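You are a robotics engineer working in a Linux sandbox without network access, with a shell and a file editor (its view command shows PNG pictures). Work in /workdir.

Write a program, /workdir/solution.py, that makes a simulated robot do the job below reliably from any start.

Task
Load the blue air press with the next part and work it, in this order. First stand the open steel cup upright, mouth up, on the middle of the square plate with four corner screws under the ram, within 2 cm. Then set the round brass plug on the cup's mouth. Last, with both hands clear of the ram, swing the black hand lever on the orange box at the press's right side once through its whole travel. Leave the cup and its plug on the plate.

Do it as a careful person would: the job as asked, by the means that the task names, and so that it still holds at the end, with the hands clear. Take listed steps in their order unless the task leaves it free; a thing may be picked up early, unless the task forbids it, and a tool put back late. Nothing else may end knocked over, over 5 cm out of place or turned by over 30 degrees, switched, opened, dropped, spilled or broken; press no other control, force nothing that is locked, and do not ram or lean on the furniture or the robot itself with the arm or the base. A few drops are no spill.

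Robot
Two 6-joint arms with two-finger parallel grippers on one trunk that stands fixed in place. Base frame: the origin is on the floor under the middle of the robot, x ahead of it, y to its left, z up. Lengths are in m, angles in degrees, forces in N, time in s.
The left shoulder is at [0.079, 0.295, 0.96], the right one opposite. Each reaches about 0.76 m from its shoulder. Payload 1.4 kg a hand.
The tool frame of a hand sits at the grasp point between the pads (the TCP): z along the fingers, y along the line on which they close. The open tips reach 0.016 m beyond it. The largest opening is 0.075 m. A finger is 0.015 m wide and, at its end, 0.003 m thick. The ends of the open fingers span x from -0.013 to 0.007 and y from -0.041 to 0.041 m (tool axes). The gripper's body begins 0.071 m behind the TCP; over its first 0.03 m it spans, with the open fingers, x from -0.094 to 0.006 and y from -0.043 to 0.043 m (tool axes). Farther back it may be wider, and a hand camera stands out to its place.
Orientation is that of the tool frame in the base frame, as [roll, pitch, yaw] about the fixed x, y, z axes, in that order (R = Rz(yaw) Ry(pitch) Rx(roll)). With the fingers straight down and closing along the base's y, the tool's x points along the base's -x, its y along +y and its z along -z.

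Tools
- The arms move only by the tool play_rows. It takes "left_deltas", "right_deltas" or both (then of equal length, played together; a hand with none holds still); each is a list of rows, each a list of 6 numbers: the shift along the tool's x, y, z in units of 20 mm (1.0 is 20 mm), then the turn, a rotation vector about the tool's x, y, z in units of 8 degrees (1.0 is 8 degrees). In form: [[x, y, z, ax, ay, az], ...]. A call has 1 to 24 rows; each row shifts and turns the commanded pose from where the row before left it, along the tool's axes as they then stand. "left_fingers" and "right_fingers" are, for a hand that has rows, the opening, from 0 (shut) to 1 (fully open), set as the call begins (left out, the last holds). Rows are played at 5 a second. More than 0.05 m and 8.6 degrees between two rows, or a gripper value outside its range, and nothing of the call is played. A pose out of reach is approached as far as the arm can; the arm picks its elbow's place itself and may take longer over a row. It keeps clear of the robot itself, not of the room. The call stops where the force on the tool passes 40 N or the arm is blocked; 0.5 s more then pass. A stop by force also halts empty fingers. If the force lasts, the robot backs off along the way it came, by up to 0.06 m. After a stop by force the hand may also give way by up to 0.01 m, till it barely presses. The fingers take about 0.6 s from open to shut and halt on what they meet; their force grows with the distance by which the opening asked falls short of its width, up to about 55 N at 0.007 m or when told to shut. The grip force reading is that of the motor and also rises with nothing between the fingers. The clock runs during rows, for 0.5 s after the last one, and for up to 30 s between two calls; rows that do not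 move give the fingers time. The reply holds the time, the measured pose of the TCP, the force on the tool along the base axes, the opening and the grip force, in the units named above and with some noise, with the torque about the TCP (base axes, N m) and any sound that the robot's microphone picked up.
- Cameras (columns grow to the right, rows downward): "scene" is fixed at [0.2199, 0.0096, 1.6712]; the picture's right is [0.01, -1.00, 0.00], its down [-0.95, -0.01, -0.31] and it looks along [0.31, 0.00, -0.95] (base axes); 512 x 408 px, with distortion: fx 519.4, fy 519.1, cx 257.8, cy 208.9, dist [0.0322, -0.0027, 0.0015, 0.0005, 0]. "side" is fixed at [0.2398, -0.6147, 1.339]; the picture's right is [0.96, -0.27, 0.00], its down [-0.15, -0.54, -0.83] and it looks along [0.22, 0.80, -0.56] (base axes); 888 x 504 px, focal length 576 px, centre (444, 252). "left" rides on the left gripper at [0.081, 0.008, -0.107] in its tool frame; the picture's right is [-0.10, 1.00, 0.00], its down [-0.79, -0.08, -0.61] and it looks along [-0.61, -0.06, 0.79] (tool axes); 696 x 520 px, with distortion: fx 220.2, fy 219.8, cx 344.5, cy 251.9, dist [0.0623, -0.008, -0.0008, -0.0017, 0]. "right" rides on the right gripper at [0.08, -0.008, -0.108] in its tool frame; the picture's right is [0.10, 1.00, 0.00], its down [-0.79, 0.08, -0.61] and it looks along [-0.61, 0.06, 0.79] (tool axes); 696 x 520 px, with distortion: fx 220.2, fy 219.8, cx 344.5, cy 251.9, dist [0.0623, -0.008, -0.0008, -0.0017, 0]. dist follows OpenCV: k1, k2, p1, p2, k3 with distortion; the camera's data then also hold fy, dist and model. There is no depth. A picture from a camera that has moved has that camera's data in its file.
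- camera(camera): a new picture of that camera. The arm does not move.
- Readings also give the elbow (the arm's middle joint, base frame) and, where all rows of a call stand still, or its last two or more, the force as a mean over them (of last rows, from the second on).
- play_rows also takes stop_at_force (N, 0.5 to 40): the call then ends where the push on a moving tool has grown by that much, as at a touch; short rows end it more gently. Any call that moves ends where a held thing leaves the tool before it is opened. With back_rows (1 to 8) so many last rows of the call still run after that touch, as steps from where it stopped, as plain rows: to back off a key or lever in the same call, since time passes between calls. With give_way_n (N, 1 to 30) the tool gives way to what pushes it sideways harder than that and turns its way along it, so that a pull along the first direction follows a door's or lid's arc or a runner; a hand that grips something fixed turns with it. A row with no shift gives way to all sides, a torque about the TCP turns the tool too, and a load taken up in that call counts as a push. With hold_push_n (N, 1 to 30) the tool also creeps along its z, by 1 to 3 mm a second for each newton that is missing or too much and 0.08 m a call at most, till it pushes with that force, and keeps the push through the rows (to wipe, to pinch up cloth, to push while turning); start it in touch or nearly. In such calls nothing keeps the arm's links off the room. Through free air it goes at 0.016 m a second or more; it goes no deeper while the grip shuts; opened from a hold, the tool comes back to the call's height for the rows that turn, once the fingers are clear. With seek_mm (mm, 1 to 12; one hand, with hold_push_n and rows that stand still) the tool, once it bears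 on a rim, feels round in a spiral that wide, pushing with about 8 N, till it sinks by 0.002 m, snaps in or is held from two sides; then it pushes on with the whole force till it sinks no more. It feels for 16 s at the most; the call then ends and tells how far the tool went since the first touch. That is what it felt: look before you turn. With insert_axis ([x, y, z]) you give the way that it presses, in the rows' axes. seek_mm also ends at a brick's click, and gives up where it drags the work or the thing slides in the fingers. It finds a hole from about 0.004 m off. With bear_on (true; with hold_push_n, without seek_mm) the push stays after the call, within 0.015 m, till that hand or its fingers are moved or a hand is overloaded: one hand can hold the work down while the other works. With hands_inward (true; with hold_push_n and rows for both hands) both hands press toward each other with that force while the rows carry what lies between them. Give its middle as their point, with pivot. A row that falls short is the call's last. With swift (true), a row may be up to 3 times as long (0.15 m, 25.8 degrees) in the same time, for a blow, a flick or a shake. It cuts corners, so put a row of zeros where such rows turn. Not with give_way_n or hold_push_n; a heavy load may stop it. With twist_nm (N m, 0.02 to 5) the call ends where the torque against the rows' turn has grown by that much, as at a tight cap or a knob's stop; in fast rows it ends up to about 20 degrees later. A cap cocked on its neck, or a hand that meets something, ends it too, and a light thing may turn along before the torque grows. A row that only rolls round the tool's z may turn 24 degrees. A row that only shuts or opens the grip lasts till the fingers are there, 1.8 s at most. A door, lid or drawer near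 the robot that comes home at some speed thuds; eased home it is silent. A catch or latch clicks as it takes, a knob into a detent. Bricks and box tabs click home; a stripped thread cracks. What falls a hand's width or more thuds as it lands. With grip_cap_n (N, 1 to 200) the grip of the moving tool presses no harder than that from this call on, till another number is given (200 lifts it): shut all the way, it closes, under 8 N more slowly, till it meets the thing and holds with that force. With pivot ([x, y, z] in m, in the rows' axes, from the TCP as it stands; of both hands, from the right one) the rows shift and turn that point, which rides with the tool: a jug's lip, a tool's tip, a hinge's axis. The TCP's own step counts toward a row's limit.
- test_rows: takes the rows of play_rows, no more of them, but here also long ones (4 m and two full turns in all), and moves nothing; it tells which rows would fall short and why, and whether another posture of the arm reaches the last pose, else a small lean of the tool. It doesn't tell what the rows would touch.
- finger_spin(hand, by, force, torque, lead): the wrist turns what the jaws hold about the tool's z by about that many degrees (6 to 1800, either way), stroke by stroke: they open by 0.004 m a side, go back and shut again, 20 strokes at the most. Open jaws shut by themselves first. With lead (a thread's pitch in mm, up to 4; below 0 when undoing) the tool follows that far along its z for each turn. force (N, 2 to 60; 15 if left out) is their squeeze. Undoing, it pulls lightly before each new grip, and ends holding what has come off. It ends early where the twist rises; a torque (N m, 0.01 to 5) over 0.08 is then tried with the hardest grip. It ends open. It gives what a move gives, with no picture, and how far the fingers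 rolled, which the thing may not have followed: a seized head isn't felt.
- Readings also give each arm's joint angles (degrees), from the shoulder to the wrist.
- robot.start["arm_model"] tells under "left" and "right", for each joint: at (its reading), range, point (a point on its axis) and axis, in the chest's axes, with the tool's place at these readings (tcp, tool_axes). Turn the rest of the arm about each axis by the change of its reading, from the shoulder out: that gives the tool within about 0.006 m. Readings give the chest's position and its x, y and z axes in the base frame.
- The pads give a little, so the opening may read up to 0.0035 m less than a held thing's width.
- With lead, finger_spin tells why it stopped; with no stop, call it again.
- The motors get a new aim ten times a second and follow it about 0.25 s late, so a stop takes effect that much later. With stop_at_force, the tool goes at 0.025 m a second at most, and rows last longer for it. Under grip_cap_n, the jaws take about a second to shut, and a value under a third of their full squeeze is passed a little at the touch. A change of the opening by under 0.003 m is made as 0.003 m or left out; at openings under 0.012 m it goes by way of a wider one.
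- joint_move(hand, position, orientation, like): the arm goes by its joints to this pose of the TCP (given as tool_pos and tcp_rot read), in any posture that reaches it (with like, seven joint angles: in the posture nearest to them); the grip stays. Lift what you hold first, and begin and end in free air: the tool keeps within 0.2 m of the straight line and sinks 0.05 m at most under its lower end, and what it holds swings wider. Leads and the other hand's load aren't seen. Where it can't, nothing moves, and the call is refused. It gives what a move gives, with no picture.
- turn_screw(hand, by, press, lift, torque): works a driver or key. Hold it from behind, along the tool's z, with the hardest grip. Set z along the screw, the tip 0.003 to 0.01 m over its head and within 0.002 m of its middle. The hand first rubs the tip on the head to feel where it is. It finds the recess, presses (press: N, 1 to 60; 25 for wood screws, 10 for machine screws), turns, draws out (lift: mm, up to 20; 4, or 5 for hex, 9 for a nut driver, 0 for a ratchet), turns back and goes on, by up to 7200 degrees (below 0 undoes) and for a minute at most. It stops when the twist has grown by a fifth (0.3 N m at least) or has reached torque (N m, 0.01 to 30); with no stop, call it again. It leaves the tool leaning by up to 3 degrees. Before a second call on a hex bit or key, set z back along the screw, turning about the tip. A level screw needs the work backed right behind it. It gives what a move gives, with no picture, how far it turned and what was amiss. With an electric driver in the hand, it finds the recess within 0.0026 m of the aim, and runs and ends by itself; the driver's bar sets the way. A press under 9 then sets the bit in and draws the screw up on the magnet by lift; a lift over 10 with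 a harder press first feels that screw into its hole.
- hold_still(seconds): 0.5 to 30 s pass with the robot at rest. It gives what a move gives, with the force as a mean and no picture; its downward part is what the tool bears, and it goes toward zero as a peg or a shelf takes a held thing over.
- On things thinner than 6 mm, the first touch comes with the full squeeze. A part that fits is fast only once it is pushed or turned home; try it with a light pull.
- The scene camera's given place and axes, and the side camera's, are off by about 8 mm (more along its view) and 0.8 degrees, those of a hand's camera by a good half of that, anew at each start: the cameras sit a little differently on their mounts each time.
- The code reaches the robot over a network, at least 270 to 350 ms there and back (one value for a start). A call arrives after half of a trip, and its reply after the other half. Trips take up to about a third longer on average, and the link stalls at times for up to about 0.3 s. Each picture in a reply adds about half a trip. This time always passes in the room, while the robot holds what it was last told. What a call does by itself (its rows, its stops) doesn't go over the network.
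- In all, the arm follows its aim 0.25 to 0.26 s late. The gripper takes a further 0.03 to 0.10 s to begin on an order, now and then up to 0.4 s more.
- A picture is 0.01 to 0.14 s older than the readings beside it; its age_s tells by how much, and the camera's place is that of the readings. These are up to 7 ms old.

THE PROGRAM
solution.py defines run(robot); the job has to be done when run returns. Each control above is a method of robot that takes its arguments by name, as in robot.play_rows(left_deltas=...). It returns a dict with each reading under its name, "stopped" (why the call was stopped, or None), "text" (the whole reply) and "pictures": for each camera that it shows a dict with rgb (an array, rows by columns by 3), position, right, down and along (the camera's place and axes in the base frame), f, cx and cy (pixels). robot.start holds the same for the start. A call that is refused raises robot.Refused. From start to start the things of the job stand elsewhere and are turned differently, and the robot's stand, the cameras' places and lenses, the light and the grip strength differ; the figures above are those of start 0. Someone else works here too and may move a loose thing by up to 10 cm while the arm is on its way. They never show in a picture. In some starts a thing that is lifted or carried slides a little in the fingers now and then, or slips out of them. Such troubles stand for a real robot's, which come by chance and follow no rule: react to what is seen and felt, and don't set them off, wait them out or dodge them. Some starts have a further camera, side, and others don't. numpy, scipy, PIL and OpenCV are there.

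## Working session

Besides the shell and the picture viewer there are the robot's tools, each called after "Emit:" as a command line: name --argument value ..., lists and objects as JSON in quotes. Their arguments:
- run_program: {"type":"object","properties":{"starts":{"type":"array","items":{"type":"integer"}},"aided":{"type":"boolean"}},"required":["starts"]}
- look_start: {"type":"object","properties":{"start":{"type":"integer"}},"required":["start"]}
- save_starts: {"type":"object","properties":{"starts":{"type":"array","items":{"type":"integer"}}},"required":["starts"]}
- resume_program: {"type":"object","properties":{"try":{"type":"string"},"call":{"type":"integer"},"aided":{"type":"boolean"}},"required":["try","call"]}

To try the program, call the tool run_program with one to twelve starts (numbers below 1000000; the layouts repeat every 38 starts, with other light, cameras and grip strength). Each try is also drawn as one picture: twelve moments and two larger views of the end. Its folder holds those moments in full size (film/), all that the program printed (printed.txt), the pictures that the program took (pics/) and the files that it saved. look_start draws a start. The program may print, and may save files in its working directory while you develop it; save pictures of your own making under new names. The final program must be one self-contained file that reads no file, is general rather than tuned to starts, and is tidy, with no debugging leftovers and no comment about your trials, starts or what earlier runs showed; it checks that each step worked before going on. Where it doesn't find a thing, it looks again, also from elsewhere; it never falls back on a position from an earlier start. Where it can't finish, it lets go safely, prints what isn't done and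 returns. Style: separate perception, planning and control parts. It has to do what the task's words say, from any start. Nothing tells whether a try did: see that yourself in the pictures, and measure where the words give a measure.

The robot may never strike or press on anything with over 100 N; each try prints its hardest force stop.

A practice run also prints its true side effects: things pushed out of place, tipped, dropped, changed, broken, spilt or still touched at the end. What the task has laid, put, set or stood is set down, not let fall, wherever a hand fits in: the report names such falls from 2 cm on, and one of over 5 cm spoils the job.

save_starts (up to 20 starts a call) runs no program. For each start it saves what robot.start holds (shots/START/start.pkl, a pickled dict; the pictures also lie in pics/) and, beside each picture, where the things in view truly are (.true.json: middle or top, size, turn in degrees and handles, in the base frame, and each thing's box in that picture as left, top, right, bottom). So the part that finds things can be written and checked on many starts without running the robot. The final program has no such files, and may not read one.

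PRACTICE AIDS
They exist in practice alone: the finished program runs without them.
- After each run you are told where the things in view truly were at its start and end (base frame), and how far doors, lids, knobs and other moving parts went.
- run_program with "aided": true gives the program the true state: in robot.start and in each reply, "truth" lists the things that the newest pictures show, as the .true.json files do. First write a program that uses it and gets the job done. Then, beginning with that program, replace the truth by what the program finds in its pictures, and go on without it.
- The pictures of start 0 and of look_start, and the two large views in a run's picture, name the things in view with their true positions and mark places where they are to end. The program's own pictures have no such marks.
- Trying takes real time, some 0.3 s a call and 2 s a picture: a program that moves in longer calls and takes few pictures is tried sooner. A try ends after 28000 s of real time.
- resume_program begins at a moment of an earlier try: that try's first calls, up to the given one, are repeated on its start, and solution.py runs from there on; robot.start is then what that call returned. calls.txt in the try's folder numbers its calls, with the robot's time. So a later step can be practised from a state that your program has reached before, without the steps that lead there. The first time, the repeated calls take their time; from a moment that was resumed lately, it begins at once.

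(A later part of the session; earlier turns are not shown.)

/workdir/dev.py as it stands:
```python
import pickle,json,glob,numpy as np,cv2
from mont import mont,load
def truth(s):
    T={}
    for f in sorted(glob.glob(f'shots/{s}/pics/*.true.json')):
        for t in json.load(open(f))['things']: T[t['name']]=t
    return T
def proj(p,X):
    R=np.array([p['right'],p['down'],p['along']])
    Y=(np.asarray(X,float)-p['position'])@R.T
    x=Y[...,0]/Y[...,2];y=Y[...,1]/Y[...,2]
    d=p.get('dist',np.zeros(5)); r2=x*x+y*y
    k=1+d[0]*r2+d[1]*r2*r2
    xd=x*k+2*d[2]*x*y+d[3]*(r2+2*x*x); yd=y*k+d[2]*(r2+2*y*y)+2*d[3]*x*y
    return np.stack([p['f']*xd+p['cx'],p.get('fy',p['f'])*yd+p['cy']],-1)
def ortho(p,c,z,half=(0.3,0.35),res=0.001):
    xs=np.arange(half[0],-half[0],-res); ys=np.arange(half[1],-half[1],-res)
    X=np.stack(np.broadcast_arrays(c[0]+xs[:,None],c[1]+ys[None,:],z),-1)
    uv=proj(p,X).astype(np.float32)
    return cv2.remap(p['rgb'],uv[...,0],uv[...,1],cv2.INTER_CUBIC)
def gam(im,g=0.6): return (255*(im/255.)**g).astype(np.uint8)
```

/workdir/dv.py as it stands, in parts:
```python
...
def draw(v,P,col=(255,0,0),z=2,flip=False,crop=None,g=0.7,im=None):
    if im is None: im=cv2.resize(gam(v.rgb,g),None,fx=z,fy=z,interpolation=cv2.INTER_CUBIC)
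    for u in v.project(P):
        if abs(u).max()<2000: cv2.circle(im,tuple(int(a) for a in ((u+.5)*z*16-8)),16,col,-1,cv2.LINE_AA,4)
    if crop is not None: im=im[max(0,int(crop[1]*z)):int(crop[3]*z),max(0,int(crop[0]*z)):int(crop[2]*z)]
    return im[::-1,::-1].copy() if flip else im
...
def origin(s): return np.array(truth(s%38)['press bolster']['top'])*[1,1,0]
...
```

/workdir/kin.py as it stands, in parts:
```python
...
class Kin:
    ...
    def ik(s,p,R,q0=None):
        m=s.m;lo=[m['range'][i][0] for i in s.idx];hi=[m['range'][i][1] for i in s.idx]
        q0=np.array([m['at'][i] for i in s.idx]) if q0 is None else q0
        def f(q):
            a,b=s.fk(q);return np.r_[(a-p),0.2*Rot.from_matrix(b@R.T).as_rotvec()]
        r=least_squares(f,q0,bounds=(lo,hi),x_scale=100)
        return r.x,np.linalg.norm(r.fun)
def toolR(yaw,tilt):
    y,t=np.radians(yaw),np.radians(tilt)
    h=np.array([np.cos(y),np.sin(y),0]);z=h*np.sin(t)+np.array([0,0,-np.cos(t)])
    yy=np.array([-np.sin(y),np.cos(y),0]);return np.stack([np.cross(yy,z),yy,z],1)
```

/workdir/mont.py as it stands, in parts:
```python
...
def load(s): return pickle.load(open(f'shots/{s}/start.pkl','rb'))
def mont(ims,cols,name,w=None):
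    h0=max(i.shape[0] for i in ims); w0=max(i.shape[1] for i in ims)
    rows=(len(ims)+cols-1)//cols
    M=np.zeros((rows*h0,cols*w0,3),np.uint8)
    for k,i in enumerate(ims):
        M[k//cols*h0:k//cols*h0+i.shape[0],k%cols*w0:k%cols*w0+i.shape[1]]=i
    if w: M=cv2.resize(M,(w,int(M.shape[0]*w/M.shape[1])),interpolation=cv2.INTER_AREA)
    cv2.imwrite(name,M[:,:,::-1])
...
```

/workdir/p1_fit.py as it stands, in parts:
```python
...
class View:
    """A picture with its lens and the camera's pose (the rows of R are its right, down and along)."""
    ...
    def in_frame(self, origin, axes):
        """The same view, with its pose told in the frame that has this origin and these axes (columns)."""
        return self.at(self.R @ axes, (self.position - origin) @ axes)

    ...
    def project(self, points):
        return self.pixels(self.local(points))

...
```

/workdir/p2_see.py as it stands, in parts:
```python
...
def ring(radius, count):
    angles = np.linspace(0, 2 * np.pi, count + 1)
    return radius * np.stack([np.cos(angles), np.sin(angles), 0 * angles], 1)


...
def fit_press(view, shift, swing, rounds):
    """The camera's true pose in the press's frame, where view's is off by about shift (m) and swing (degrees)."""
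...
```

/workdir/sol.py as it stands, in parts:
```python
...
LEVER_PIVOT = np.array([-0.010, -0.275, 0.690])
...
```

View /workdir/v/a.png

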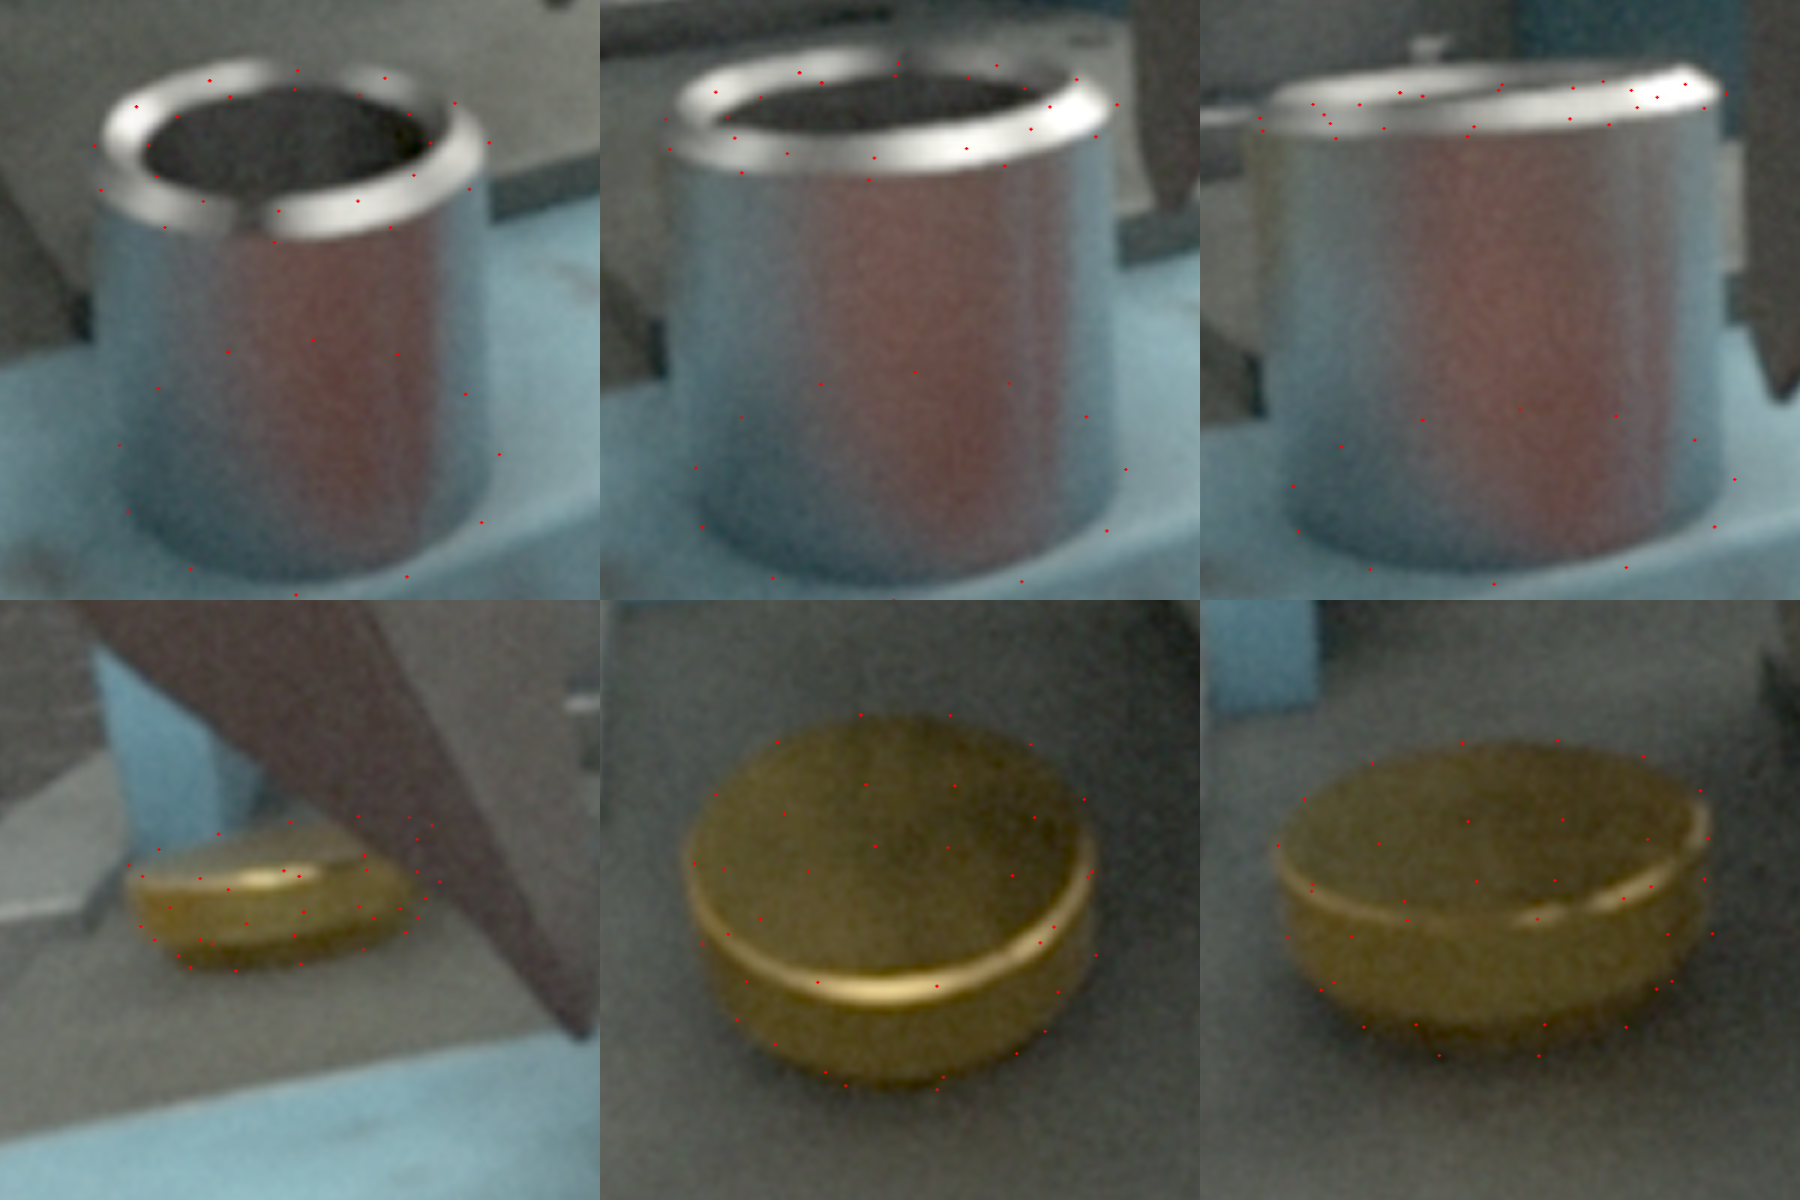

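```bash
cd /workdir && cp p1_fit.py v/p1_old.py && cp p2_see.py v/p2_old.py && cat > t5.py <<'E'
from dv import *
from kin import *
M,V=pickle.load(open('v/views0.pkl','rb'))
o=origin(0)
def zoom(v,c,P,half=45,z=7):
    u=v.project(c);x0,y0=(u-half).round().astype(int);cr=(x0,y0,x0+2*half,y0+2*half)
    return draw(v,P,z=z,flip=True,crop=cr,g=0.6)
piv=LEVER_PIVOT;d=np.array([-np.cos(np.radians(25)),0,np.sin(np.radians(25))]);n=np.cross(d,[0,1,0])
P=np.concatenate([piv+d*s+ring(0.012,12)[:,:2]@np.array([[0,1,0],n]) for s in(0.095,0.14)]+[piv+np.outer(np.arange(0,0.15,0.01),d)])
ims=[zoom(V[t],piv+d*0.07,P,60,5) for t in ['lev','lev2']]
L=pickle.load(open('runs/003_start0/log.pkl','rb'))
v=View([r for t,c,r in L if t=='survey' and c=='side'][0]['pictures']['side']).in_frame(o,np.eye(3));v=fit_press(v,0.008,1,2)[0]
ims.append(zoom(v,piv+d*0.07,P,75,4)[::-1,::-1])
mont(ims,3,'v/a.png')
K=Kin(load(0)['arm_model']['left']);print(K.m)
for x,y in[(0.66,0.005),(0.66,0.055),(0.66,0.105),(0.61,0.005),(0.56,0.005)]:
  for z in(0.835,0.865,0.89):
    yaw=np.degrees(np.arctan2(y-0.3,x-0.06))
    for t in range(10,70):
        q,e=K.ik(np.array([x,y,z]),toolR(yaw,t))
        if e<1e-4: break
    print(x,y,z,t,q.round(0))
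for s in (7,8,18,28,29): print(s,origin(s),np.array(truth(s)['brass end plug']['centre'])-origin(s),np.array(truth(s)['steel housing']['centre'])-origin(s))
E
python t5.py
```

```text
{'at': [15.45, 12.15, 0.0, 87.09, 79.98, 90.07, 15.34], 'range': [[-148.0, 173.0], [-88.0, 118.0], [0.0, 0.0], [2.0, 175.0], [-88.0, 88.0], [2.0, 178.0], [-118.0, 118.0]], 'point': [[0.06, 0.3, -0.0409], [0.0793, 0.2946, 0.0], [0.0793, 0.2946, 0.0], [0.1328, 0.2799, 0.2581], [0.3752, 0.2129, 0.278], [0.4142, 0.2021, 0.2045], [0.3766, 0.2126, 0.1687]], 'axis': [[0.0, 0.0, -1.0], [0.2663, 0.9639, 0.0], [0.0, 0.0, 0.0], [0.2663, 0.9639, 0.0], [0.2663, 0.9639, 0.0], [0.9638, -0.2663, 0.0137], [-0.0135, 0.0025, 0.9999]], 'slides': [False, False, False, False, False, False, False], 'tcp': [0.3344, 0.2123, 0.0371], 'tool_axes': [[-0.9999, 0.0019, -0.0135], [0.0019, 1.0, -0.0025], [0.0135, -0.0025, -0.9999]]}
0.66 0.005 0.835 45 [26. 78. 20. 36. 90.  0.]
0.66 0.005 0.865 47 [26. 72. 27. 34. 90.  0.]
0.66 0.005 0.89 48 [26. 71. 23. 37. 90.  0.]
0.66 0.055 0.835 40 [22. 76. 22. 42. 90.  0.]
0.66 0.055 0.865 42 [22. 71. 27. 40. 90.  0.]
0.66 0.055 0.89 43 [22. 70. 23. 44. 90.  0.]
0.66 0.105 0.835 36 [18. 74. 24. 46. 90.  0.]
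0.66 0.105 0.865 37 [18. 76. 14. 53. 90.  0.]
0.66 0.105 0.89 39 [18. 69. 23. 49. 90.  0.]
0.61 0.005 0.835 34 [28. 76. 19. 51. 90.  0.]
0.61 0.005 0.865 36 [28. 71. 25. 49. 90.  0.]
0.61 0.005 0.89 37 [28. 73. 14. 56. 90.  0.]
0.56 0.005 0.835 24 [31. 74. 20. 61. 90.  0.]
0.56 0.005 0.865 26 [31. 69. 24. 61. 90.  0.]
0.56 0.005 0.89 28 [31. 65. 26. 60. 90.  0.]
7 [0.56  0.055 0.   ] [0.002 0.142 0.791] [-0.121  0.145  0.81 ]
8 [0.61  0.105 0.   ] [0.    0.142 0.791] [-0.135  0.182  0.81 ]
18 [0.56  0.105 0.   ] [0.    0.142 0.791] [-0.133  0.146  0.81 ]
28 [0.61  0.055 0.   ] [0.006 0.142 0.791] [-0.122  0.151  0.81 ]
29 [0.66  0.105 0.   ] [0.008 0.142 0.791] [-0.131  0.081  0.81 ]
```

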